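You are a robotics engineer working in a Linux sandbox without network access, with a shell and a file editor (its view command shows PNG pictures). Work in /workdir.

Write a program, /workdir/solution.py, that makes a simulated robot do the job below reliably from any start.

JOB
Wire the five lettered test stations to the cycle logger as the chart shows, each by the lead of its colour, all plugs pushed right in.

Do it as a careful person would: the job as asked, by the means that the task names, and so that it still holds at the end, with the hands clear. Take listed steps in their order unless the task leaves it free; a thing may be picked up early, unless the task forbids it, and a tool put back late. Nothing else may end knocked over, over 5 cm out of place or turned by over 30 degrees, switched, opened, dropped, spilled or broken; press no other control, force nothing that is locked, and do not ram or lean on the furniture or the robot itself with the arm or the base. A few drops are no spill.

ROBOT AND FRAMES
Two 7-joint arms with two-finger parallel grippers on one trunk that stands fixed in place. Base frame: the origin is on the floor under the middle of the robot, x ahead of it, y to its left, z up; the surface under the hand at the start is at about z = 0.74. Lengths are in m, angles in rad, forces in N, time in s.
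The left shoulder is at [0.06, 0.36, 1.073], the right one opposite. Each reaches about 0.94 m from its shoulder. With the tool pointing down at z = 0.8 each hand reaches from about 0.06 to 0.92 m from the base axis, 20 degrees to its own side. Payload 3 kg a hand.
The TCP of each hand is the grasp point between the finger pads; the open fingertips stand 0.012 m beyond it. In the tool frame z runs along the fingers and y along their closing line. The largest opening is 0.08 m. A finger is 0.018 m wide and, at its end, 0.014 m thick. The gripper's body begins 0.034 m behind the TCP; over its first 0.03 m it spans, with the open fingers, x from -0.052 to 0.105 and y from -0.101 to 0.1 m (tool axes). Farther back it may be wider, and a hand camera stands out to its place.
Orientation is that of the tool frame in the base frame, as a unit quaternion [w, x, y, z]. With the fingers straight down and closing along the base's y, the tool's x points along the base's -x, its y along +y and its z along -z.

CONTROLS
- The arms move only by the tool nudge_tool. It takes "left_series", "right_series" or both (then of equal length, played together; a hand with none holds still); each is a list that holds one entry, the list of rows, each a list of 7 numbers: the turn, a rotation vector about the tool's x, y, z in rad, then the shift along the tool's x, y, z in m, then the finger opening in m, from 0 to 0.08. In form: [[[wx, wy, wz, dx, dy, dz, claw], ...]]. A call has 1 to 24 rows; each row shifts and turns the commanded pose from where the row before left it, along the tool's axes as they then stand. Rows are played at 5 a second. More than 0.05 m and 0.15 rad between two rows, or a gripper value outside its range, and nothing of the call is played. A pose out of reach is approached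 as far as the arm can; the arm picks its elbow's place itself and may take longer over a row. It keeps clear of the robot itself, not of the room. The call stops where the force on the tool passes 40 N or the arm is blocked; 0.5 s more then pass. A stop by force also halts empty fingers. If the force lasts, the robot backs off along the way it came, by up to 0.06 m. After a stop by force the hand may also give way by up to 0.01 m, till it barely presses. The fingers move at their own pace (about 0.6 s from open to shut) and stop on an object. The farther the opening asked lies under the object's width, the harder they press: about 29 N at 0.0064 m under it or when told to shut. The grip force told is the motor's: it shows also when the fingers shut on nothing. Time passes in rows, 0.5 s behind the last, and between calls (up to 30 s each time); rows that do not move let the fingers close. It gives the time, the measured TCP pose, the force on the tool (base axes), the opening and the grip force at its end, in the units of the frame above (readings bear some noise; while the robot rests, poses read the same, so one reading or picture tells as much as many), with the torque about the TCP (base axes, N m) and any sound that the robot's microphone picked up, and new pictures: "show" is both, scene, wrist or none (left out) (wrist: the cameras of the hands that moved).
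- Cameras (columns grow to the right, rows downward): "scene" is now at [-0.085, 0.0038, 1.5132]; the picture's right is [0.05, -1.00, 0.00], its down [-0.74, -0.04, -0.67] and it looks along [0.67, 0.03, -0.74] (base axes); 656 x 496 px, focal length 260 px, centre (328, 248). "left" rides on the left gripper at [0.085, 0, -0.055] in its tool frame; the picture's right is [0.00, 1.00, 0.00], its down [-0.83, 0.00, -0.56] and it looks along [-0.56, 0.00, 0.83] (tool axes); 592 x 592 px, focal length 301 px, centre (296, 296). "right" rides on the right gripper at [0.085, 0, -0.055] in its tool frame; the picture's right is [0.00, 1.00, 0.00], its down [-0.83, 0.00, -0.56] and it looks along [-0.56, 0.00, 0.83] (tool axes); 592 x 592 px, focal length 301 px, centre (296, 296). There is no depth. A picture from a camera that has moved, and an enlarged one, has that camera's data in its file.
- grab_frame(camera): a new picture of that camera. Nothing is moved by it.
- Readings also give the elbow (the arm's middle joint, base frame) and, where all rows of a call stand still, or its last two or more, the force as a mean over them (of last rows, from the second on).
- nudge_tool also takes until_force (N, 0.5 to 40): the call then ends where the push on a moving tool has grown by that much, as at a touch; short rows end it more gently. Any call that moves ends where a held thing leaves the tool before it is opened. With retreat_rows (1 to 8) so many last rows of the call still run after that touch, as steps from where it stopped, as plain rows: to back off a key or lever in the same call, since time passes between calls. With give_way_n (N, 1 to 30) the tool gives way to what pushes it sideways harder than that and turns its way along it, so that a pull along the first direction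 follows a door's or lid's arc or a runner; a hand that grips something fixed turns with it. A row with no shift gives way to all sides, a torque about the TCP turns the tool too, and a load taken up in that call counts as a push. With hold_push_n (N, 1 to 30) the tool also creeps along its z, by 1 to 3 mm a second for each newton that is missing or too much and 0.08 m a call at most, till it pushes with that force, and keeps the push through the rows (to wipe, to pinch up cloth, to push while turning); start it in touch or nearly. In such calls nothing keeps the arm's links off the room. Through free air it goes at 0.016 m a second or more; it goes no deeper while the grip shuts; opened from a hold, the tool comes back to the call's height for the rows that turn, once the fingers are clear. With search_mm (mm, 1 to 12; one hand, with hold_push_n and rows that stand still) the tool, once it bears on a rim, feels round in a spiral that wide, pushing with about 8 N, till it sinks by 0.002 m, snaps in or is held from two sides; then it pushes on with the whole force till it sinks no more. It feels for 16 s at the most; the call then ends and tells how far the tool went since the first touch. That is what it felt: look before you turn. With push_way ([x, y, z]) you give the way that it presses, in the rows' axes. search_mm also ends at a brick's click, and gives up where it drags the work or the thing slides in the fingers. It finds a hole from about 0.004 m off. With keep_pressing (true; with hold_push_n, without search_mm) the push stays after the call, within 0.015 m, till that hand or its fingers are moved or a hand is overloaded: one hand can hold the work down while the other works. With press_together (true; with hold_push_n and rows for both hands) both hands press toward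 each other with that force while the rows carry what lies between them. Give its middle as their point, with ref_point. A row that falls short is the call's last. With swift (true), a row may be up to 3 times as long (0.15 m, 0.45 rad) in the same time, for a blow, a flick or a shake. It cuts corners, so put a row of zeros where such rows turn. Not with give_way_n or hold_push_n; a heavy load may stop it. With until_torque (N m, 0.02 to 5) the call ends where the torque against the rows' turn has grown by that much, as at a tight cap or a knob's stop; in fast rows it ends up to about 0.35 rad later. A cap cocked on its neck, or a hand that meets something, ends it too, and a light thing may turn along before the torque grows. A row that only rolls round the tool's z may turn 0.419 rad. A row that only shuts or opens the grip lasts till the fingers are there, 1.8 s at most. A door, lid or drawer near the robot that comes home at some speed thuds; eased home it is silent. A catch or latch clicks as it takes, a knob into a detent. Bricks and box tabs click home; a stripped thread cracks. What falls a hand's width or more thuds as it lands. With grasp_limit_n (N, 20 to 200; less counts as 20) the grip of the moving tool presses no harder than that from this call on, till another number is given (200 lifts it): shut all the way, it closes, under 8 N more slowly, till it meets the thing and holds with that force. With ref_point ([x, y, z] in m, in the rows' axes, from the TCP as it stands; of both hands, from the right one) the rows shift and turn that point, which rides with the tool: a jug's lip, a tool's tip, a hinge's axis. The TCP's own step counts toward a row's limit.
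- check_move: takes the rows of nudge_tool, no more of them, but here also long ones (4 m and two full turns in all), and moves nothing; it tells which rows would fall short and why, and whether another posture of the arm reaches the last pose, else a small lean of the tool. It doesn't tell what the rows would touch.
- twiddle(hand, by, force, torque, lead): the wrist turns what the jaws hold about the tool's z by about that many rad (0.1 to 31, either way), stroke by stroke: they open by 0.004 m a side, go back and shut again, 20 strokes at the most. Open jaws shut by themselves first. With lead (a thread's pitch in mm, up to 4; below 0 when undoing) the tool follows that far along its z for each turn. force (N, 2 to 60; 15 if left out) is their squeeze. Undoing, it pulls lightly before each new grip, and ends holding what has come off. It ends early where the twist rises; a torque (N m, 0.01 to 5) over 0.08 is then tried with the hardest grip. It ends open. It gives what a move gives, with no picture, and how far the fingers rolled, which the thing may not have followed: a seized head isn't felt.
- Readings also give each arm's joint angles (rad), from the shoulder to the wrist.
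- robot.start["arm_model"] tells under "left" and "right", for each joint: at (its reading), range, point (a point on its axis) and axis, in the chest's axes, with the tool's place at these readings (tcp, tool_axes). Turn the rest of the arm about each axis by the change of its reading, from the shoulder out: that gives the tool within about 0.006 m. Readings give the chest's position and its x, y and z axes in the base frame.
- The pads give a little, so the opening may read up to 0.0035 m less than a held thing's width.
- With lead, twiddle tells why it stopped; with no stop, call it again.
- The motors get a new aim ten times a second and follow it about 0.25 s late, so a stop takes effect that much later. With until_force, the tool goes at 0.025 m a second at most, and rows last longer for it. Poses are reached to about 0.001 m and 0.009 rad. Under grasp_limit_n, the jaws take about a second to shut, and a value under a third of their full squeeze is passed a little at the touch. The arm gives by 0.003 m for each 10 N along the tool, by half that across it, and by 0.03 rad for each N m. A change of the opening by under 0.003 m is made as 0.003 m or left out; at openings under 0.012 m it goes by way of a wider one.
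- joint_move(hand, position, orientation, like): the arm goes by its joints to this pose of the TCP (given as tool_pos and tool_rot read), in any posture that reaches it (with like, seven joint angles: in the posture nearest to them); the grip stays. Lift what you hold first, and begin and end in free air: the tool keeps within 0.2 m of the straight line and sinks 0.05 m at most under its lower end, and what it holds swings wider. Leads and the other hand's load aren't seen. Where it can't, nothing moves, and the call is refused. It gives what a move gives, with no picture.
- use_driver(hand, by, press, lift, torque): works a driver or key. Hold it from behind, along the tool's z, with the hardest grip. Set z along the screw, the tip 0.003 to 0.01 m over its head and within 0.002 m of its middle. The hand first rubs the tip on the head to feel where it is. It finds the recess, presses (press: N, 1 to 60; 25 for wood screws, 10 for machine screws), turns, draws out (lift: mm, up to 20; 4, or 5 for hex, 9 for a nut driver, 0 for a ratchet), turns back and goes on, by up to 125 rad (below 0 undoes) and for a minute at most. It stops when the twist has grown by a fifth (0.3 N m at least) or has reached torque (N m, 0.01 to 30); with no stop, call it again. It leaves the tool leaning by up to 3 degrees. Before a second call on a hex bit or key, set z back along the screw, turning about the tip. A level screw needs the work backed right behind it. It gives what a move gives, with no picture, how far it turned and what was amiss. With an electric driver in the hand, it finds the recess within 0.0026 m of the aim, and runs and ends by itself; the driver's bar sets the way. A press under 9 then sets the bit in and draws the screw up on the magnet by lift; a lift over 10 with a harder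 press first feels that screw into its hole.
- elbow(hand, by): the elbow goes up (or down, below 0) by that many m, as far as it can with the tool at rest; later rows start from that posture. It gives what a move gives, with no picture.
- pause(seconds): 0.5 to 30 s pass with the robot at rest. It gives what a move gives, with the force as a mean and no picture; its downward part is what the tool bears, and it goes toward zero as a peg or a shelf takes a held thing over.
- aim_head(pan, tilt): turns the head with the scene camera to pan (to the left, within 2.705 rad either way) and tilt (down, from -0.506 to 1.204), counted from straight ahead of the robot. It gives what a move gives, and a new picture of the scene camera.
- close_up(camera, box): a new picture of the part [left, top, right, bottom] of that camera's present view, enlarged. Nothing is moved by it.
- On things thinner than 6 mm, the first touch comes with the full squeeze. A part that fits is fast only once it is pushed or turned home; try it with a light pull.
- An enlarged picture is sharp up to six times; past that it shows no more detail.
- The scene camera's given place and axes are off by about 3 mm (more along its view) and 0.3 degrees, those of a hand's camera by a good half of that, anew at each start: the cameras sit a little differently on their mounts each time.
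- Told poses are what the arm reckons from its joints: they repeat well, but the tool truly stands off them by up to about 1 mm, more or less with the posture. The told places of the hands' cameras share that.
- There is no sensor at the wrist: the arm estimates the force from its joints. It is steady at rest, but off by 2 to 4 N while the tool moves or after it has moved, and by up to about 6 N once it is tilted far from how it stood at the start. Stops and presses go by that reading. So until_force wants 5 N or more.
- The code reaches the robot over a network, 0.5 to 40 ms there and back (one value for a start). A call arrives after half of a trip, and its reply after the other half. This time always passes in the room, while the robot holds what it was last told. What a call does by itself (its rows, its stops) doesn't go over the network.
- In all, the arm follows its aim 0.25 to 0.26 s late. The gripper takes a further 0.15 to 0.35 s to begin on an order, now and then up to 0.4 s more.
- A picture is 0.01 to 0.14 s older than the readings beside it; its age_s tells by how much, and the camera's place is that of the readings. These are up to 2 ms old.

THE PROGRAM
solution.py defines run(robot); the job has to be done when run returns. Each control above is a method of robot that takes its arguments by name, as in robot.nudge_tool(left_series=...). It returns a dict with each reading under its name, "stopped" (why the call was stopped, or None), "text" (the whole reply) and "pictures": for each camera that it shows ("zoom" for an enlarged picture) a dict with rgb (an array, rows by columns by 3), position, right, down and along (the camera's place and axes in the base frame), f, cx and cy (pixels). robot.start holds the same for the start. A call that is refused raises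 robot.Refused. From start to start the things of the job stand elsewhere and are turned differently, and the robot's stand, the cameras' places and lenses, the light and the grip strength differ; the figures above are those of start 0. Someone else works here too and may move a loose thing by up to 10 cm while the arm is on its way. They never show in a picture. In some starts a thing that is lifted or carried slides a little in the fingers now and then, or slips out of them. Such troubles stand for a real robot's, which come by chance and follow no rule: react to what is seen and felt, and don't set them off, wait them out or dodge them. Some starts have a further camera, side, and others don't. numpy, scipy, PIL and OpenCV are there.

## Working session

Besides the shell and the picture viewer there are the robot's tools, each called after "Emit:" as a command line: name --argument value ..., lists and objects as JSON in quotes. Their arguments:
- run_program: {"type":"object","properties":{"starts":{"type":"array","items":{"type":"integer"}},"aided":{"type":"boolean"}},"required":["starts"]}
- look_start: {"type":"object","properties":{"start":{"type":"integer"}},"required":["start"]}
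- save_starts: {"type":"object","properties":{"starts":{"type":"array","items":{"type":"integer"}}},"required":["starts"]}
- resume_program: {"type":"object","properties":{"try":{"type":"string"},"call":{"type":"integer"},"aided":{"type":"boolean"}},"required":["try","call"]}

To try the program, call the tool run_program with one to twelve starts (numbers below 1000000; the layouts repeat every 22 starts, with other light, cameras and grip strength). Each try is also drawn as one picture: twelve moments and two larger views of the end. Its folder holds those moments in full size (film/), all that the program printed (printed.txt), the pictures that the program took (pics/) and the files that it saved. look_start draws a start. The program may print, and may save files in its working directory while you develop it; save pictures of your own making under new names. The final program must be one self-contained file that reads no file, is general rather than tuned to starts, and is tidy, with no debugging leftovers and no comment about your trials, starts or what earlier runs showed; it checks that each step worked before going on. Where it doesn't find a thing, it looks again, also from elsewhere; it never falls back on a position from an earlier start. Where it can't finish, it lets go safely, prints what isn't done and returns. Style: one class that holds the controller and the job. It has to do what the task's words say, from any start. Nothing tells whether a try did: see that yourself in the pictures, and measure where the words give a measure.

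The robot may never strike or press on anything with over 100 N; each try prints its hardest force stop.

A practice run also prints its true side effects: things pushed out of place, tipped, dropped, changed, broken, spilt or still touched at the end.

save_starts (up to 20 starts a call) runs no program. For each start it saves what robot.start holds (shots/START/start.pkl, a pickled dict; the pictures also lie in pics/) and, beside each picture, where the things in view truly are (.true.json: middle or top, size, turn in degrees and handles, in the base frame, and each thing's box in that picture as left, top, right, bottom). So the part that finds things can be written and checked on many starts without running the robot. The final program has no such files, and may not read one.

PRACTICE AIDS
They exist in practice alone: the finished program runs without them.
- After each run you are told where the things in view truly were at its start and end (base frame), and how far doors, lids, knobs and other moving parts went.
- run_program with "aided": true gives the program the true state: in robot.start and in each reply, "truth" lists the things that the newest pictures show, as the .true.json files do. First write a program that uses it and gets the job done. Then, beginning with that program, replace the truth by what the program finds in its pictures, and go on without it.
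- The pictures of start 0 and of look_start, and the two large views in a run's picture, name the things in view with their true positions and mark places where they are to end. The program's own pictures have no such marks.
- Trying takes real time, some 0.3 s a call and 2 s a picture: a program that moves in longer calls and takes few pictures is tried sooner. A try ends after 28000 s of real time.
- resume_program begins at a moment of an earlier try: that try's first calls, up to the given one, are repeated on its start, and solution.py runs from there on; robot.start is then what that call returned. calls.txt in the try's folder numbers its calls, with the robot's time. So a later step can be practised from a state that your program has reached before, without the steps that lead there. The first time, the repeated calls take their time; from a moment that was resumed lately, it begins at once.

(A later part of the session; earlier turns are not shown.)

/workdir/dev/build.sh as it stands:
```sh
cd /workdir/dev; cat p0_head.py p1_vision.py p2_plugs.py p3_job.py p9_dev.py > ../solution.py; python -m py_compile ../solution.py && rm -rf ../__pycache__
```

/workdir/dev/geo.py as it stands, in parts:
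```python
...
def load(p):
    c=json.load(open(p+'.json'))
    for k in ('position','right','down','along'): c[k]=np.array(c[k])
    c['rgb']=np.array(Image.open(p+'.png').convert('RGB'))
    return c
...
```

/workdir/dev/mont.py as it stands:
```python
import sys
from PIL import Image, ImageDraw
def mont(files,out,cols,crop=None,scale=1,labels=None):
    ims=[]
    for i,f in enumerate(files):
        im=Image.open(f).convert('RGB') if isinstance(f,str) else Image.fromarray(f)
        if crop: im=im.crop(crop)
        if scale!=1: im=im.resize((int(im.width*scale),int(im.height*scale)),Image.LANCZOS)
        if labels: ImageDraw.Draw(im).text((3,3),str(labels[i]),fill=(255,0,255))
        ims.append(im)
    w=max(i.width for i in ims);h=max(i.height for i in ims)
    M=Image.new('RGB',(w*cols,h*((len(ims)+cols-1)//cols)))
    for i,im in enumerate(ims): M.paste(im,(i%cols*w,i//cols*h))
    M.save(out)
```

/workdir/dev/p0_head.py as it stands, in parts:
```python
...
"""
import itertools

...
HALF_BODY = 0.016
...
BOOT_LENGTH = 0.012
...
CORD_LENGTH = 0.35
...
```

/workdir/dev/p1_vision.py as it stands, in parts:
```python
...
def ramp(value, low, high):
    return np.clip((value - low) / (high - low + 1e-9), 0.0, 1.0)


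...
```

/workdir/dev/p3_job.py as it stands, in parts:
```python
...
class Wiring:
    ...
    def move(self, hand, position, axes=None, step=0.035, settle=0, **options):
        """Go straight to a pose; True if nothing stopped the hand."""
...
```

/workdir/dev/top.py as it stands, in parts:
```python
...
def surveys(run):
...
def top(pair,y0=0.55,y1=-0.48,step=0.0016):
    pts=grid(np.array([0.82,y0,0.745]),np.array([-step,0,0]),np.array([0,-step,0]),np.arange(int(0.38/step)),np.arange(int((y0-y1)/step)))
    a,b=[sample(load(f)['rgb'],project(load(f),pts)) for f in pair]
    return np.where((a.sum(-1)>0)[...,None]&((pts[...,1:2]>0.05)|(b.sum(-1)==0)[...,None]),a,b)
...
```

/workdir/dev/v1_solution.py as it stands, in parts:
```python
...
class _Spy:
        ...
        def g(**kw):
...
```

View /workdir/dev/m1.png

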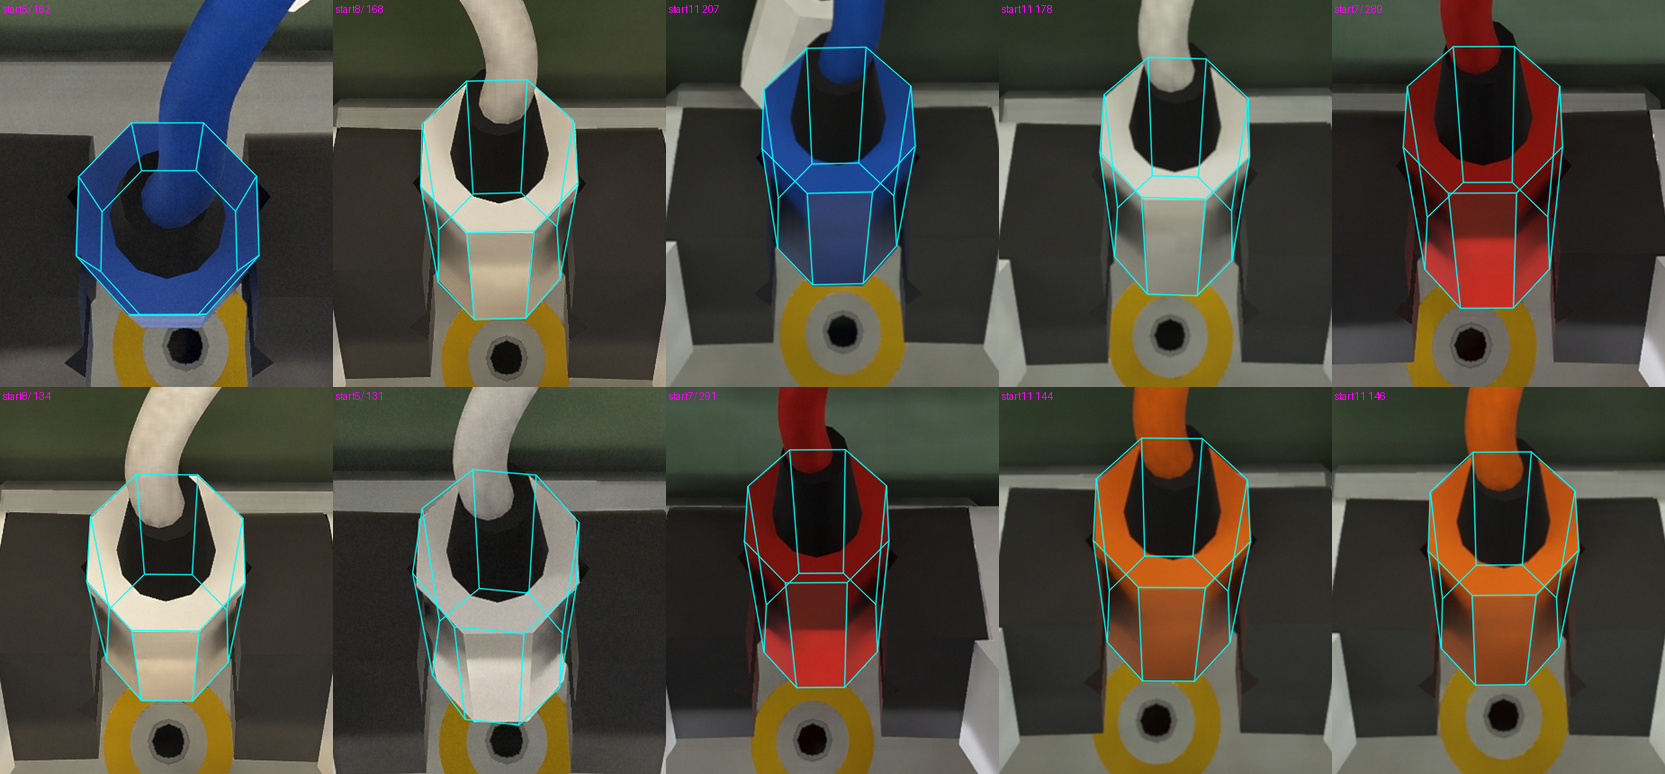

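```bash
cd /workdir/dev; sed -i '/global ROLLED/d' p2_plugs.py; python - <<'E'
import glob,json
from mont import mont
def hov(run):
    return [f[:-5] for f in sorted(glob.glob(f'../runs/{run}/pics/*_zoom.json')) if 0.86<json.load(open(f))['position'][2]<0.95]
fs=[hov('012_start4')[2],hov('012_start6')[9],hov('012_start8')[8],hov('012_start5')[6],hov('012_start1')[7],hov('012_start10')[7],hov('012_start3')[1],hov('012_start2')[7],hov('012_start0'.replace('012','011'))[9],hov('012_start9')[7]]
print(fs)
mont([f+'.png' for f in fs],'m1.png',5,None,0.64,[f[8:] for f in fs])
E
```

```text
['../runs/012_start4/pics/090_zoom', '../runs/012_start6/pics/300_zoom', '../runs/012_start8/pics/279_zoom', '../runs/012_start5/pics/212_zoom', '../runs/012_start1/pics/243_zoom', '../runs/012_start10/pics/245_zoom', '../runs/012_start3/pics/058_zoom', '../runs/012_start2/pics/243_zoom', '../runs/011_start0/pics/306_zoom', '../runs/012_start9/pics/247_zoom']
```

View /workdir/dev/m1.png

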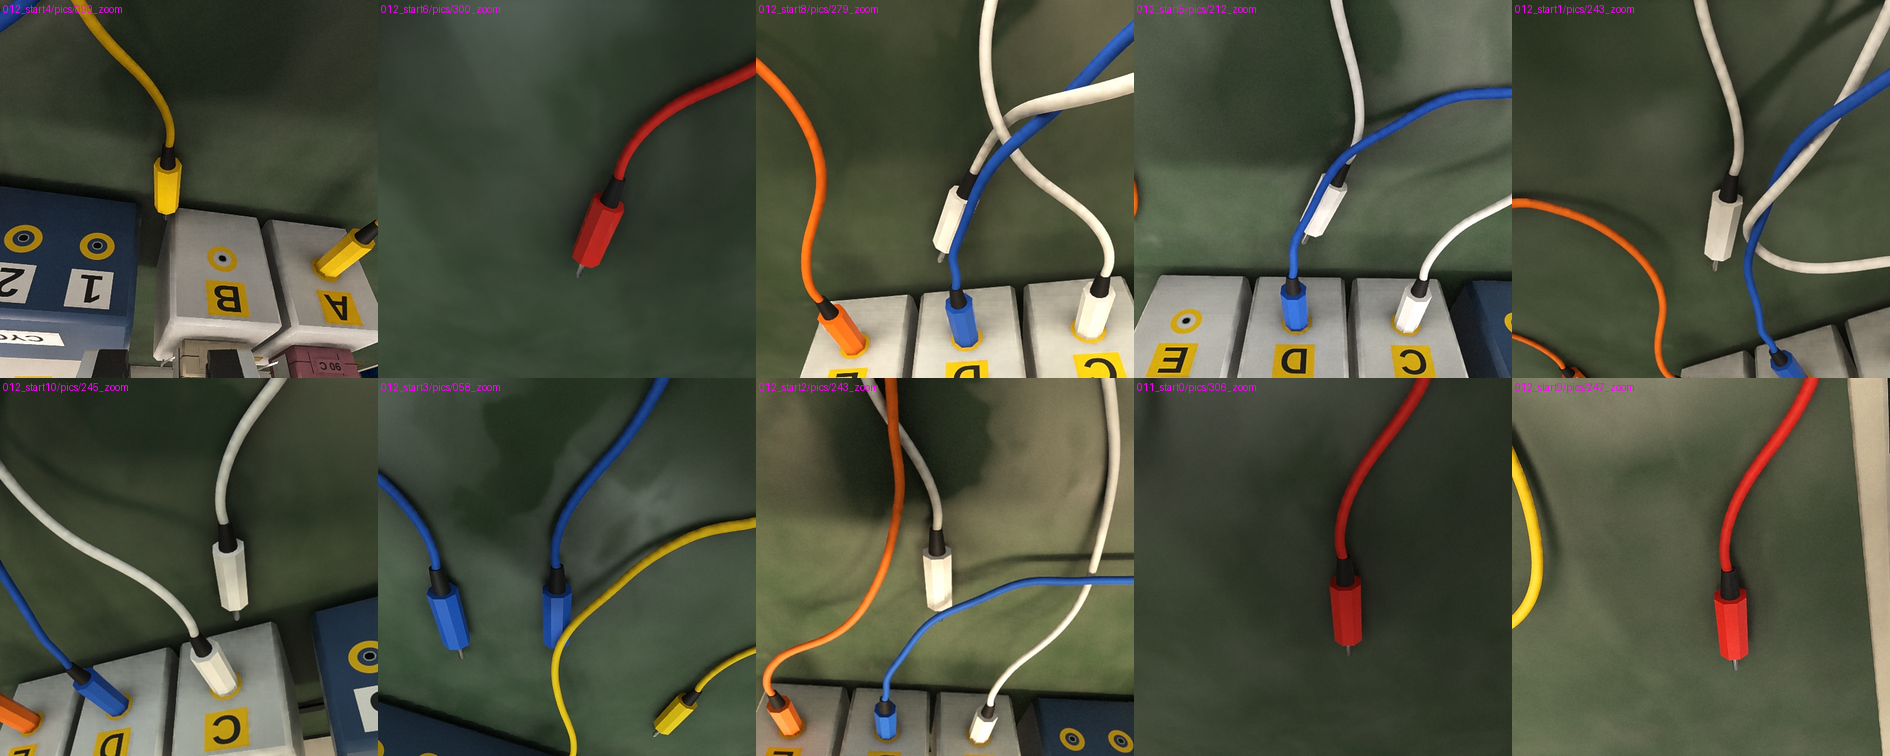

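```bash
cd /workdir/dev; head -c 900 ../runs/012_start4/log.txt | tail -c 620; echo; grep -m2 "held" ../runs/012_start4/log.txt
cat > p2b_plan.py <<'E'


# ---------------------------------------------------------------- order of work
# A place is the (x, y, yaw) of a plug seen from above; a lead is a pair of places.

CORD_LINKS = 18
BENDING = np.linalg.inv(2 * np.eye(CORD_LINKS) - np.eye(CORD_LINKS, k=1) - np.eye(CORD_LINKS, k=-1))


@functools.lru_cache(maxsize=50000)
def lead_line(lead):
    """The line from pin to pin that a lead takes when its cord bends as little as it can."""
    left, right = sorted(lead, key=lambda place: -place[1])
    start, end = (complex(x, y) - (HALF_BODY + BOOT_LENGTH) * np.exp(1j * yaw) for x, y, yaw in (left, right))
    link = max(CORD_LENGTH, 1.1 * abs(end - start)) / CORD_LINKS
    angles = even = np.linspace(left[2] + np.pi, right[2] + 2 * np.pi, CORD_LINKS + 2)[1:-1]
    for _ in range(12):
        slope = link * np.array([-np.sin(angles), np.cos(angles)])
        miss = end - start - link * np.exp(1j * angles).sum()
        pull = np.linalg.solve(slope @ BENDING @ slope.T, [miss.real, miss.imag] + slope @ (angles - even))
        angles = angles + np.clip(0.7 * (even + BENDING @ slope.T @ pull - angles), -0.4, 0.4)
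    body = np.linspace(0.0, 0.058, 5)
    return np.concatenate([start + body[::-1] * np.exp(1j * left[2]), start + link * np.cumsum(np.exp(1j * angles)),
                           end + body[1:] * np.exp(1j * right[2])])


@functools.lru_cache(maxsize=200000)
def crowding(place, lead):
    """How much a lead is in the way of the fingers at a place, 0 to 1."""
    line = lead_line(lead)
    if place in lead:
        line = line[12:] if place[1] == max(lead[0][1], lead[1][1]) else line[:-12]
    return float(ramp(-np.abs(line - complex(*place[:2])).min(), -0.05, -0.022))


@functools.lru_cache(maxsize=200000)
def encloses(lead, place):
    """Whether a place lies inside the bow that a lead makes with the rig."""
    line = lead_line(lead)
    line = np.concatenate([[line[0] + 1], line, [line[-1] + 1]]) - complex(*place[:2])
    return int(abs(np.angle(line / np.roll(line, 1)).sum()) > np.pi)


def plan_cost(moves, leads, seats):
    """The trouble to be expected from moves (colour, end, place), made one after the other."""
    leads, passes, cost = dict(leads), {}, 0.0
    filled = [place for lead in leads.values() for place in lead if place in seats]
    for colour, end, goal in moves:
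        start, mate = leads[colour][end], leads[colour][1 - end]
        cost += 4 * sum(crowding(start, lead) for lead in leads.values())
        cost += sum(seat[0] - start[0] < 0.042 and abs(seat[1] - start[1]) < 0.12 for seat in filled)
        span = math.dist(goal[:2], mate[:2])
        twisted = (start[1] > mate[1]) != (goal[1] > mate[1])
        if goal in seats and mate in seats:
            cost += twisted * (1.2 + 0.2 * (len(seats) - len(filled) - 1))
        else:
            cost += 8 * twisted + 60 * max(span - 0.27, 0) + (mate not in seats) * 120 * max(span - 0.12, 0) ** 2
        leads[colour] = (goal, mate) if end == 0 else (mate, goal)
        if goal in seats:
            filled.append(goal)
        else:
            cost += 1 + 4 * sum(crowding(goal, lead) for lead in leads.values())
        for other, lead in leads.items():
            if other != colour:
                over = (encloses(lead, goal) - encloses(lead, start)) * (1 - 2 * end)
                passes[colour, other] = passes.get((colour, other), 0) + over
        cost += 0.3 * math.dist(start[:2], goal[:2])
    # Two leads that have each been taken over the other are hooked together.
    return cost + 1.5 * sum(bool(count and passes.get(pair[::-1])) for pair, count in passes.items())


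def plan_moves(leads, seats, dread):
    """The order of moves, with plugs first laid aside where that helps, that keeps finished
    cords off the loose plugs and the leads out of one another. seats gives each colour's two
    places in the rig; dread gives for (colour, end) the cost of beginning with that plug."""
    random = np.random.default_rng(0)
    all_seats = {seat for pair in seats.values() for seat in pair}
    loose = [(colour, end) for colour, lead in leads.items() for end in (0, 1) if lead[end] not in all_seats]

    def moves_of(genes):
        """A plug's genes: when it is plugged in, when and where it is laid aside, to which seat it goes."""
        moves = []
        for (colour, end), (time, early, left, back, _) in zip(loose, genes):
            free = [seat for seat in seats[colour] if seat not in leads[colour]]
            seat = free[0] if len(free) == 1 else free[(genes[loose.index((colour, 0))][4] > 0.5) != end]
            moves.append((time, colour, end, seat))
            if early > 0.7:
                aside = (seat[0] - 0.065 - 0.03 * (back > 0.6), leads[colour][end][1] + 0.015 * round(24 * left - 12), seat[2])
                moves.append((time * (early - 0.7) / 0.3, colour, end, aside))
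        return [move[1:] for move in sorted(moves)]

    def cost_of(genes):
        moves = moves_of(genes.tolist())
        return plan_cost(moves, leads, all_seats) + dread.get(moves[0][:2], 0)

    results = []
    for _ in range(4):
        genes = random.random((len(loose), 5)) * [1, 0.7, 1, 1, 1]
        cost = cost_of(genes)
        for heat in np.geomspace(1.2, 0.03, 500 * len(loose)):
            trial = genes.copy()
            for plug in random.integers(len(loose), size=random.integers(1, 3)):
                trial[plug] = np.where(random.random(5) < 0.35, random.random(5), trial[plug])
            trial_cost = cost_of(trial)
            if trial_cost < cost + heat * random.exponential():
                genes, cost = trial, trial_cost
        results.append((cost, moves_of(genes.tolist())))
    return min(results)
E
sed -i 's/^import itertools$/import functools\nimport itertools\nimport math/' p0_head.py
sed -i 's/p2_plugs.py p3_job.py/p2_plugs.py p2b_plan.py p3_job.py/' build.sh
cat > t_plan.py <<'E'
import json,time,sys
from mont import mont
exec(open('p0_head.py').read()+open('p1_vision.py').read()+open('p2_plugs.py').read()+open('p2b_plan.py').read())
Y0=[.115,-.035,.015,.065,.165,.065,.065,.065,.015,.065,.115,.065];F=[.77 if s in(2,6) else .72 for s in range(12)]
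REL=[.225,.155,.08,.04,0,-.04,-.08,-.155,-.225,-.295];W=dict(yellow=(0,3),red=(1,5),white=(2,7),blue=(4,8),orange=(6,9))
def layout(s):
    T=json.load(open(f'../shots/{s}/pics/000_scene.true.json'))['things']
    leads={c:tuple(sorted([(t['centre'][0],t['centre'][1],float(np.radians(t['yaw']+90))) for t in T if t['name']==c+' plug'],key=lambda p:-p[1])) for c in W}
    seats={c:tuple((F[s]-.016,Y0[s]+REL[k],0.) for k in W[c]) for c in W}
    return leads,seats
def say(moves,seats,y0):
    N={seats[c][i]:'AB12345CDE'[W[c][i]] for c in W for i in (0,1)}
    return ' '.join(f"{c[0]}{'LR'[e]}>{N.get(g) or '(%.2f)'%(g[1]-y0)}" for c,e,g in moves)
if __name__=='__main__':
    for s in range(12):
        leads,seats=layout(s);t0=time.time()
        cost,moves=plan_moves(leads,seats,{})
        print(s,round(cost,2),say(moves,seats,Y0[s]),round(time.time()-t0,1))
E
python t_plan.py
cat > t_el.py <<'E'
from top import *
import re
exec(open('p2b_plan.py').read())
REL=[.225,.155,.08,.04,0,-.04,-.08,-.155,-.225,-.295];W=dict(yellow=(0,3),red=(1,5),white=(2,7),blue=(4,8),orange=(6,9))
ims=[]
for run,y0,face,idx in [('012_start1',-.035,.72,6),('012_start10',.115,.72,7),('012_start3',.065,.72,13),('012_start9',.065,.72,7),('012_start4',.165,.72,2),('012_start5',.065,.72,5)]:
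    L=open(f'../runs/{run}/log.txt').read().split('\n');n=0;done=set()
    for l in L:
        if '] result' in l and 'True' in l: done.add(int(l.split()[4]))
        if '] survey' in l:
            if n==idx: break
            n+=1
    P=re.findall(r'(\w+)\(([-\d.]+),([-\d.]+),([-\d]+)\|',l.split('=>')[0])
    im=top(surveys(run)[idx+3]).copy();c=load(surveys(run)[idx+3][0])
    for col in W:
        e=[(float(x),float(y),np.radians(float(a))) for k,x,y,a in P if k==col]+[(face-.016,y0+REL[k],0.) for k in W[col] if k in done]
        if len(e)==2:
            for p in lead_line(tuple(e)): cv2.circle(im,(int((0.55-p.imag)/.0016),int((0.82-p.real)/.0016)),1,(255,0,255),-1)
    ims.append(im)
mont(ims,'m1.png',3)
E
python t_el.py
```

```text
0.681,0.157,1|0.83,0.9,1.0) white(0.600,-0.050,22|0.80,1.0,1.0) blue(0.680,0.214,0|0.80,1.0,1.0) white(0.580,0.003,20|0.78,1.0,1.0) red(0.748,0.494,28|0.77,1.0,1.0) red(0.721,0.543,29|0.76,1.0,1.0) yellow(0.633,0.343,17|0.57,1.0,1.0) yellow(0.657,0.292,26|0.55,1.0,1.0) orange(0.754,-0.269,-4|0.57,0.7,1.0) orange(0.763,-0.213,-2|0.51,0.8,1.0) => ('yellow(0.633,0.343,17|0.57,1.0,1.0)', 0)
[25] held [-1.2 -0.   8.7] [('left', 0.0132, 26.7, array([0.6167, 0.3366, 0.7549]))]
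[30] line rel [ 3.5  0.1 -7.1] rot [ 0.9 -0.3  0.2] 1.0 ring [0.7214 0.39   0.7824] 0.65
[32] line rel [ 3.1  0.1 -7.1] rot [ 0.7 -0.2  0.1] 1.0 
[25] held [-1.2 -0.   8.7] [('left', 0.0132, 26.7, array([0.6167, 0.3366, 0.7549]))]
[54] held [-3.8 -0.   9.4] [('left', 0.0132, 27.0, array([0.6624, 0.2157, 0.7548]))]
0 5.91 wR>C bR>(-0.05) bL>3 bR>D wL>1 yL>A yR>2 oL>E rR>B rL>4 oR>5 2.5
1 6.8 bR>(-0.08) bL>3 wL>C yL>A yR>2 oL>E rR>B wR>1 bR>D oR>5 rL>4 2.6
2 4.54 yL>A bL>3 wL>(-0.12) yR>2 wR>C wL>1 bR>D rR>(0.12) rL>B oL>E rR>4 oR>5 2.6
3 7.47 yR>2 wL>C yL>A oL>E oR>(-0.42) bL>3 rR>B wR>1 bR>D oR>5 rL>4 2.7
4 7.34 bR>(-0.06) bL>3 wL>(-0.12) yL>A wR>C yR>2 rR>B wL>1 oL>E bR>D oR>5 rL>4 3.0
5 6.58 yR>2 oL>E yL>A wL>C bL>3 rR>B wR>1 bR>D rL>4 oR>5 2.5
6 8.46 wL>(-0.07) yL>A oL>(-0.27) wR>C bR>3 oR>E bL>D wL>1 yR>2 rR>B oL>5 rL>4 2.8
7 7.3 bL>3 yR>2 oL>E yL>A wL>C rR>B wR>1 bR>D rL>4 oR>5 2.5
8 11.05 yL>A wR>(-0.24) rR>B yR>2 wL>C oL>E wR>1 bR>D bL>3 rL>4 oR>5 2.5
9 8.96 bR>D wL>(-0.11) oL>E wR>C yR>2 yL>A bL>3 wL>1 rR>B oR>5 rL>4 2.5
10 12.26 bR>(-0.07) bL>3 yR>2 wL>1 rR>B wR>C oL>E bR>D yL>A oR>5 rL>4 2.6
11 8.58 bR>(-0.08) bL>3 yR>2 wL>C yL>A rR>B wR>1 oL>E bR>D oR>5 rL>4 2.7<string>:558: RuntimeWarning: divide by zero encountered in divide
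<string>:558: RuntimeWarning: invalid value encountered in divide
```

View /workdir/dev/m1.png

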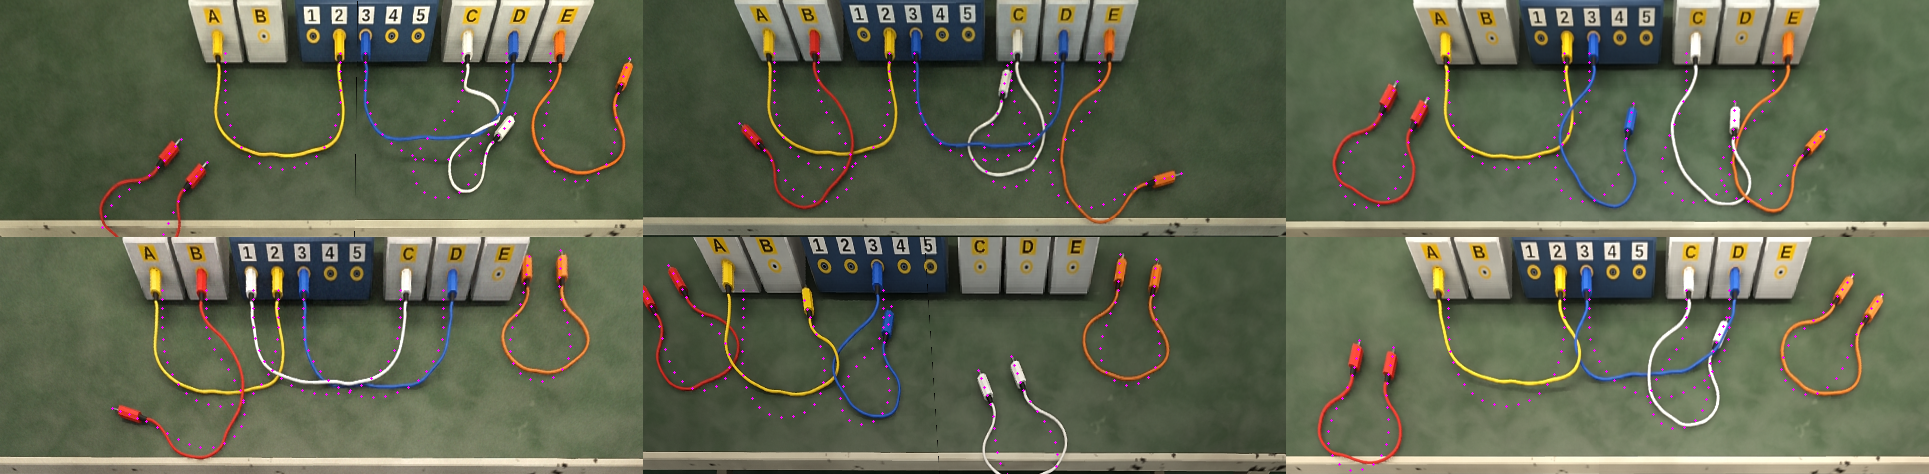

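```bash
cd /workdir/dev && ls -la && cat build.sh && cat p0_head.py && cat p1_vision.py
```

```text
total 1360
drwxr-xr-x 2 agent agent    4096 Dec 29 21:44 .
drwxr-xr-x 7 agent agent    4096 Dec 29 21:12 ..
-rw-r--r-- 1 agent agent    2583 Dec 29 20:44 base.py
-rw-r--r-- 1 agent agent     168 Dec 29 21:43 build.sh
-rw-r--r-- 1 agent agent     843 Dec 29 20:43 geo.py
-rw-r--r-- 1 agent agent    1179 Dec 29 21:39 heldset.py
-rw-r--r-- 1 agent agent 1197004 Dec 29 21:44 m1.png
-rw-r--r-- 1 agent agent     662 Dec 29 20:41 mont.py
-rw-r--r-- 1 agent agent    1732 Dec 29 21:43 p0_head.py
-rw-r--r-- 1 agent agent   14995 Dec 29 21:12 p1_vision.py
-rw-r--r-- 1 agent agent    8236 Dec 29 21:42 p2_plugs.py
-rw-r--r-- 1 agent agent    5696 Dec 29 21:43 p2b_plan.py
-rw-r--r-- 1 agent agent   21937 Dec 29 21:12 p3_job.py
-rw-r--r-- 1 agent agent    2533 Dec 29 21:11 p9_dev.py
-rw-r--r-- 1 agent agent     373 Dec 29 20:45 show.py
-rw-r--r-- 1 agent agent    1095 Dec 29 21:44 t_el.py
-rw-r--r-- 1 agent agent     515 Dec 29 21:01 t_gl.py
-rw-r--r-- 1 agent agent    1388 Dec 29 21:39 t_held.py
-rw-r--r-- 1 agent agent    1958 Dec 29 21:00 t_pad.py
-rw-r--r-- 1 agent agent    1269 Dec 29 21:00 t_pad2.py
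-rw-r--r-- 1 agent agent    1881 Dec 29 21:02 t_pl.py
-rw-r--r-- 1 agent agent    1141 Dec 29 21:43 t_plan.py
-rw-r--r-- 1 agent agent     887 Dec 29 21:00 t_rig.py
-rw-r--r-- 1 agent agent    1274 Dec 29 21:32 top.py
-rw-r--r-- 1 agent agent   48401 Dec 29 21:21 v1_solution.py
cd /workdir/dev; cat p0_head.py p1_vision.py p2_plugs.py p2b_plan.py p3_job.py p9_dev.py > ../solution.py; python -m py_compile ../solution.py && rm -rf ../__pycache__
"""Wire five test stations to the cycle logger as the chart on the bench shows.

The head camera finds the sockets and reads the chart and the labels. Each plug is
then located, taken from above, measured in the fingers, lined up with its socket
by the hand camera and pushed home. At the end every socket is inspected.
"""
import functools
import itertools
import math

import cv2
import numpy as np
from scipy.optimize import linear_sum_assignment
from scipy.spatial.transform import Rotation

HANDS = ("left", "right")
UP = np.array([0.0, 0.0, 1.0])
TABLE_Z = 0.74

# Plug: an octagonal body with a pin in front and a black boot behind. Its frame
# lies in the middle of the body, with x toward the pin.
PLUG_RADIUS = 0.007
HALF_BODY = 0.016
PIN_LENGTH = 0.014
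BOOT_LENGTH = 0.012
BOOT_RADIUS = 0.0047
CORD_LENGTH = 0.35
HUES = {"red": (-25, 13), "orange": (14, 36), "yellow": (37, 65), "blue": (200, 245)}
COLOURS = (*HUES, "white")

# Rig: a row of boxes whose front faces carry a socket, ringed in yellow, under each label.
SOCKET_HEIGHT = 0.042
RING_RADII = (0.0056, 0.0096)
LABEL_RISE = 0.028
BOX_HEIGHT = 0.082
BOX_DEPTH = 0.10
KNOB_SETBACK = 0.020
KNOB_HEIGHT = 0.135

# Gripper: outline of one shut pad against its finger, in the tool frame.
PAD_OUTLINE = ((0.009, -0.01313, 0.00958), (0.009, -0.00833, 0.00969),
               (0.009, -0.00828, -0.00571), (0.009, -0.00696, -0.00575))
TILT = np.radians(18)
JAW_OPEN = 0.024
GRASP_Z = TABLE_Z + 0.0145
CARRY_Z = TABLE_Z + 0.125
HOME = {"left": np.array([0.50, 0.46, 1.05]), "right": np.array([0.50, -0.46, 1.05])}
HEAD_POSES = ((0.0, 0.72), (0.15, 0.6), (-0.15, 0.8), (0.0, 0.5))
SHOULDER = {"left": np.array([0.06, 0.36, 1.07]), "right": np.array([0.06, -0.36, 1.07])}


# ---------------------------------------------------------------- geometry

def heading(yaw):
    """Level unit vector(s) at this yaw."""
    return np.stack([np.cos(yaw), np.sin(yaw), np.zeros_like(yaw)], -1)


def turn(yaw, pitch=0.0):
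    """Frame whose x points along the yaw and is raised by the pitch."""
    return Rotation.from_euler("ZY", [yaw, -pitch]).as_matrix()


def tool_frame(yaw, tilt):
    """Fingers down and leaning toward the yaw by the tilt, the camera behind them."""
    return turn(yaw, tilt) @ np.diag([-1.0, 1.0, -1.0])


def wrap(angle):
    return (angle + np.pi) % (2 * np.pi) - np.pi


def ramp(value, low, high):
    return np.clip((value - low) / (high - low + 1e-9), 0.0, 1.0)


def camera_axes(picture):
    return np.array([picture["right"], picture["down"], picture["along"]], float)


def project(picture, points):
    """Pixel indices (column, row) of points in the base frame."""
    local = (np.asarray(points) - picture["position"]) @ camera_axes(picture).T
    centre = np.array([picture["cx"], picture["cy"]]) - 0.5
    return centre + picture["f"] * local[..., :2] / np.maximum(local[..., 2:], 1e-3)


def sight_lines(picture, pixels):
    centre = np.array([picture["cx"], picture["cy"]]) - 0.5
    flat = (np.asarray(pixels, float) - centre) / picture["f"]
    return np.concatenate([flat, np.ones_like(flat[..., :1])], -1) @ camera_axes(picture)


def at_height(picture, pixels, z):
    """Where the pixels' lines of sight meet the level plane z."""
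    rays = sight_lines(picture, pixels)
    return picture["position"] + rays * (z - picture["position"][2]) / np.minimum(rays[..., 2:], -1e-3)


def pixels_per_metre(picture, point):
    return picture["f"] / max((point - picture["position"]) @ picture["along"], 1e-3)


def sample(image, pixels):
    """Bilinear values of an image at pixels of any array shape; zero outside it."""
    flat = np.asarray(pixels, np.float32).reshape(-1, 2)
    count = len(flat)
    flat = np.pad(flat, ((0, -count % 1024), (0, 0))).reshape(-1, 1024, 2)
    values = cv2.remap(image, np.clip(flat, -9, 9999), None, cv2.INTER_LINEAR)
    return values.reshape(-1, *image.shape[2:])[:count].reshape(pixels.shape[:-1] + image.shape[2:])


def grid(origin, down, right, rows, columns):
    """Points origin + r * down + c * right for all r in rows and c in columns."""
    return origin + np.multiply.outer(rows, down)[:, None] + np.multiply.outer(columns, right)[None]


# ---------------------------------------------------------------- image tools

def smooth(picture, sigma=0.7):
    return cv2.GaussianBlur(picture["rgb"].astype(np.float32) / 255, (0, 0), sigma)


def disc(diameter):
    size = int(diameter) | 1
    return cv2.getStructuringElement(cv2.MORPH_ELLIPSE, (size, size))


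def blobs(mask, least):
    """Pixel lists (column, row) of the connected parts of a mask."""
    count, labels, stats, _ = cv2.connectedComponentsWithStats(mask.astype(np.uint8))
    return [np.argwhere(labels == k)[:, ::-1].astype(float)
            for k in range(1, count) if stats[k, cv2.CC_STAT_AREA] >= least]


def colour_map(rgb, colour, level=None):
    """How well each pixel has this colour, 0 to 1. White must outshine the level."""
    hue, saturation, value = np.moveaxis(cv2.cvtColor(rgb, cv2.COLOR_RGB2HSV), -1, 0)
    if colour == "white":
        return (ramp(-saturation, -0.34, -0.22) * ramp(value / level, 1.25, 1.6)).astype(np.float32)
    low, high = HUES[colour]
    hue = np.where(hue > 320, hue - 360, hue)
    window = ramp(hue, low - 2, low + 2) * ramp(-hue, -high - 2, -high + 2)
    return (window * ramp(saturation, 0.38, 0.58) * ramp(value, 0.08, 0.16)).astype(np.float32)


def yellowness(rgb):
    red, green, blue = np.moveaxis(rgb, -1, 0)
    return (np.minimum(red, 1.15 * green) - blue) / (red + green + 0.15)


def edge_samples(picture, starts, ends, count):
    """Pixels along straight edges, the unit normals to their right and the edges' lengths."""
    first, last = project(picture, starts), project(picture, ends)
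    along = last - first
    length = np.linalg.norm(along, axis=-1)
    normal = np.stack([-along[..., 1], along[..., 0]], -1) / (length[..., None] + 1e-6)
    share = ((np.arange(count) + 0.5) / count)[:, None]
    return first[..., None, :] + share * along[..., None, :], normal[..., None, :], length


def step_across(image, pixels, normal, reach):
    """Rise of the image along the normals, over a wide and a narrow span."""
    return sum(sample(image, pixels + span * normal) - sample(image, pixels - span * normal)
               for span in (reach, 0.4 * reach)) / 2


def maximise(score, guess, spread, reach, rounds=14, batch=240):
    """Cross-entropy search. score(candidates, reach) rates many candidates at once;
    reach, the span in pixels over which edges are felt, shrinks from round to round."""
    random = np.random.default_rng(0)
    best, spread = np.array(guess, float), np.array(spread, float)
    mean, cover = best, np.diag(spread ** 2)
    for span in np.geomspace(*reach, rounds):
        trials = mean + random.standard_normal((batch, len(best))) @ np.linalg.cholesky(cover).T
        trials[0] = best
        values = score(trials, span)
        elite = trials[np.argsort(-values)[:batch // 10]]
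        best = elite[0]
        cover = 0.25 * cover + 0.75 * (elite - mean).T @ (elite - mean) / len(elite)
        mean = elite.mean(0)
    return best, values.max()


# ---------------------------------------------------------------- hand camera

def fit_camera_offset(picture, tcp, axes):
    """True minus told place of a hand camera (tool axes), from its view of the shut pads."""
    mirror = np.array([1, -1, 1])
    corners = np.array(PAD_OUTLINE)
    starts = np.concatenate([corners[:-1], corners[1:] * mirror])
    ends = np.concatenate([corners[1:], corners[:-1] * mirror])
    brightness = np.log(smooth(picture).mean(-1) + 0.05)

    def score(offsets, reach):
        origin = (tcp - offsets @ axes.T)[:, None]
        pixels, normal, _ = edge_samples(picture, origin + starts @ axes.T, origin + ends @ axes.T, 12)
        return np.tanh(step_across(brightness, pixels, normal, reach)).mean((1, 2))

    return maximise(score, np.zeros(3), np.full(3, 0.0025), (30, 1.5), 20, 500)


# ---------------------------------------------------------------- sockets and labels

def find_rings(picture):
    """Places at socket height that look like a socket's ring, as (strength, point)."""
    z = TABLE_Z + SOCKET_HEIGHT
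    tint = yellowness(smooth(picture, 0.5))
    angles = np.linspace(0, 2 * np.pi, 12, endpoint=False)
    circle = np.stack([np.zeros(12), np.cos(angles), np.sin(angles)], -1)
    pixels = np.argwhere(cv2.dilate(tint, disc(25)) > 0.15)[:, ::-1]
    centres = at_height(picture, pixels, z)
    near = (centres[:, 0] > 0.4) & (centres[:, 0] < 1.05)
    pixels, centres = pixels[near], centres[near]
    if len(pixels) == 0:
        return []
    hole, ring, around = (sample(tint, project(picture, centres[:, None] + radius * circle))
                          for radius in (0.003, np.mean(RING_RADII), 0.013))
    response = np.zeros(tint.shape, np.float32)
    response[pixels[:, 1], pixels[:, 0]] = np.quantile(ring - np.maximum(hole, around), 0.3, axis=1)
    peaks = np.argwhere((response >= cv2.dilate(response, disc(11))) & (response > 0.03))
    return list(zip(response[tuple(peaks.T)], at_height(picture, peaks[:, ::-1], z)))


def find_socket_row(pictures):
    """The ten socket rings, from left to right, as points at socket height; or None."""
    points, strength = [], []
    for value, point in sorted((ring for p in pictures for ring in find_rings(p)), key=lambda r: -r[0]):
        if len(points) < 30 and all(np.linalg.norm(point - other) > 0.02 for other in points):
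            points.append(point)
            strength.append(value)
    points, strength = np.array(points), np.array(strength)
    best, best_sum = None, 0.0
    for first, second in itertools.combinations(points, 2):
        span = np.linalg.norm(second - first)
        members = np.flatnonzero(np.abs(np.cross(second - first, points - first)[:, 2]) < 0.004 * span)[:10]
        if len(members) == 10 and strength[members].sum() > best_sum:
            best, best_sum = points[members], strength[members].sum()
    if best is None:
        return None
    best = best[np.argsort(-best[:, 1])]
    gaps = np.linalg.norm(np.diff(best, axis=0), axis=1)
    return best if gaps.min() > 0.03 and gaps.max() < 0.12 else None


def fit_ring(picture, guess, yaw, spread, hidden=None):
    """Middle of the socket ring near the guess and the share of its outline that was seen.
    spread gives the doubt in the rig's axes; hidden masks pixels that must not count."""
    axes = turn(yaw)
    angles = np.linspace(0, 2 * np.pi, 40, endpoint=False)
    circle = np.stack([np.zeros(40), np.cos(angles), np.sin(angles)], -1) @ axes.T
    offsets = np.concatenate([radius * circle for radius in RING_RADII])
    outward = project(picture, guess + offsets) - project(picture, guess)
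    tangent = np.concatenate([np.roll(half, -1, 0) - np.roll(half, 1, 0) for half in np.split(outward, 2)])
    normal = np.stack([-tangent[:, 1], tangent[:, 0]], -1) / np.linalg.norm(tangent, axis=1)[:, None]
    normal *= (np.sign((normal * outward).sum(1)) * np.repeat([1, -1], 40))[:, None]
    tint = yellowness(smooth(picture))
    weight = np.ones(80) if hidden is None else 1 - sample(hidden, project(picture, guess + offsets))
    weight /= weight.sum() + 1e-6
    spread = np.array(spread)

    def contrast(shifts, reach):
        pixels = project(picture, (guess + shifts @ axes.T)[:, None] + offsets)
        return step_across(tint, pixels, normal, reach)

    def score(shifts, reach):
        return np.tanh(2.5 * contrast(shifts, reach)) @ weight - 0.002 * ((shifts / spread) ** 2).sum(1)

    scale = pixels_per_metre(picture, guess)
    shift, _ = maximise(score, np.zeros(3), spread, (0.0025 * scale, 1.2), 18, 400)
    return guess + axes @ shift, float((contrast(shift[None], 0.0008 * scale + 1)[0] > 0.1) @ weight)


def glyph(patch):
    """The dark sign in the middle of an upright colour patch, cut out at a standard size."""
    light = patch[..., :2].mean(-1)
    size = len(light)
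    core = light[size // 5:-size // 5, size // 5:-size // 5]
    ink = 1 - ramp(light, *np.percentile(core, [4, 85]))
    parts = blobs(ink > 0.45, size)
    parts = [p for p in parts if 0.3 * size < np.ptp(p[:, 1]) < 0.8 * size and np.ptp(p[:, 0]) < 0.8 * size]
    if not parts:
        return None
    part = min(parts, key=lambda p: np.linalg.norm(p.mean(0) - size / 2))
    (left, top), (right, bottom) = part.min(0).astype(int), part.max(0).astype(int) + 1
    sign = cv2.resize(ink[top:bottom, left:right].astype(np.float32), (16, 20), interpolation=cv2.INTER_AREA)
    sign = cv2.GaussianBlur(sign, (0, 0), 0.8).ravel()
    return (sign - sign.mean()) / (np.linalg.norm(sign - sign.mean()) + 1e-6)


def read_label(picture, socket, yaw):
    """The sign over a socket, and whether it is on yellow (a station) or white (the logger)."""
    span = np.linspace(-0.013, 0.013, 64)
    points = grid(socket + LABEL_RISE * UP, -UP, -turn(yaw)[:, 1], span, span)
    patch = sample(smooth(picture, 0.4), project(picture, points))
    return glyph(patch), np.percentile(yellowness(patch[12:-12, 12:-12]), 70) > 0.17


def pair_signs(seen, known):
    """For each seen sign the index of the known one that it is; None if in doubt."""
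    if len(seen) != len(known) or any(sign is None for sign in (*seen, *known)):
        return None
    likeness = np.array(seen) @ np.array(known).T
    rows, columns = linear_sum_assignment(-likeness)
    agreed = (likeness.argmax(1) == columns).sum() >= len(seen) - 1
    return columns if agreed and likeness[rows, columns].min() > 0.55 else None


# ---------------------------------------------------------------- chart

def find_chart_bars(picture):
    """End pixels (left, right) of the chart's coloured bars, by colour; or None."""
    rgb = smooth(picture, 0.5)
    light = rgb.min(-1)
    found = {}
    for colour in ("red", "orange", "blue"):
        found[colour] = []
        for part in blobs(colour_map(rgb, colour) > 0.5, 40):
            middle = part.mean(0)
            along, across = np.linalg.svd(part - middle, full_matrices=False)[2]
            along *= np.sign(along[0])
            reach, width = (part - middle) @ along, 3.5 * np.std((part - middle) @ across)
            beside = middle + np.outer(reach[::5], along)
            paper = min(np.percentile(sample(light, beside + side * (width + 1) * across), 70) for side in (-1, 1))
            if np.ptp(reach) > max(14 * width, 40) and abs(along[1]) < 0.5 and paper > 0.3:
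                found[colour].append(middle + np.outer([reach.min(), reach.max()], along))
    for bars in itertools.product(*found.values()):
        lengths = [np.linalg.norm(bar[1] - bar[0]) for bar in bars]
        if max(lengths) < 1.2 * min(lengths) and np.ptp(bars, axis=0).max() < 0.9 * min(lengths):
            return dict(zip(found, bars))
    return None


def read_chart(picture):
    """The chart's rows as (station sign, lead colour, logger sign); or None."""
    bars = find_chart_bars(picture)
    if bars is None:
        return None
    rgb = smooth(picture, 0.5)
    ends = np.array(list(bars.values()))
    length = np.linalg.norm(ends[:, 1] - ends[:, 0], axis=1).mean()
    yellow = cv2.morphologyEx((colour_map(rgb, "yellow") > 0.4).astype(np.uint8), cv2.MORPH_CLOSE,
                              disc(0.05 * length))
    dark = (rgb[..., 0] < 0.55 * np.median(rgb[yellow > 0, 0])) if yellow.any() else yellow
    letters = [(p.min(0) + p.max(0)) / 2 for p in blobs(dark, (0.04 * length) ** 2)
               if sample(yellow.astype(np.float32), p).mean() > 0.6 and np.ptp(p, axis=0).max() < 0.2 * length]
    letters = sorted((p for p in letters if np.linalg.norm(p - ends[:, 0].mean(0)) < 0.7 * length),
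                     key=lambda p: p[1])
    if len(letters) != 5:
        return None
    rows = np.linalg.norm(ends[:, None, 0] - np.array(letters), axis=-1).argmin(1)
    if len(set(rows)) != 3:
        return None
    slope, base = np.polyfit(rows, ends.reshape(3, 4), 1)
    span = np.linspace(-0.55, 0.55, 64)
    colours, signs = [], []
    for row, letter in enumerate(letters):
        left, right = (base + row * slope).reshape(2, 2)
        bar = right - left
        digit = right + 0.09 * bar - 0.25 * slope[2:]
        stripe = sample(rgb, left + np.linspace(0.1, 0.9, 30)[None, :, None] * bar)
        colours.append([colour_map(stripe, colour).mean() for colour in HUES] + [0.2])
        signs.append([glyph(sample(rgb, grid(centre, down, 0.17 * bar, span, span)))
                      for centre, down in ((letter, slope[:2]), (digit, slope[2:]))])
    chosen = linear_sum_assignment(-np.array(colours))[1]
    return [(letter, COLOURS[k], digit) for (letter, digit), k in zip(signs, chosen)]
```

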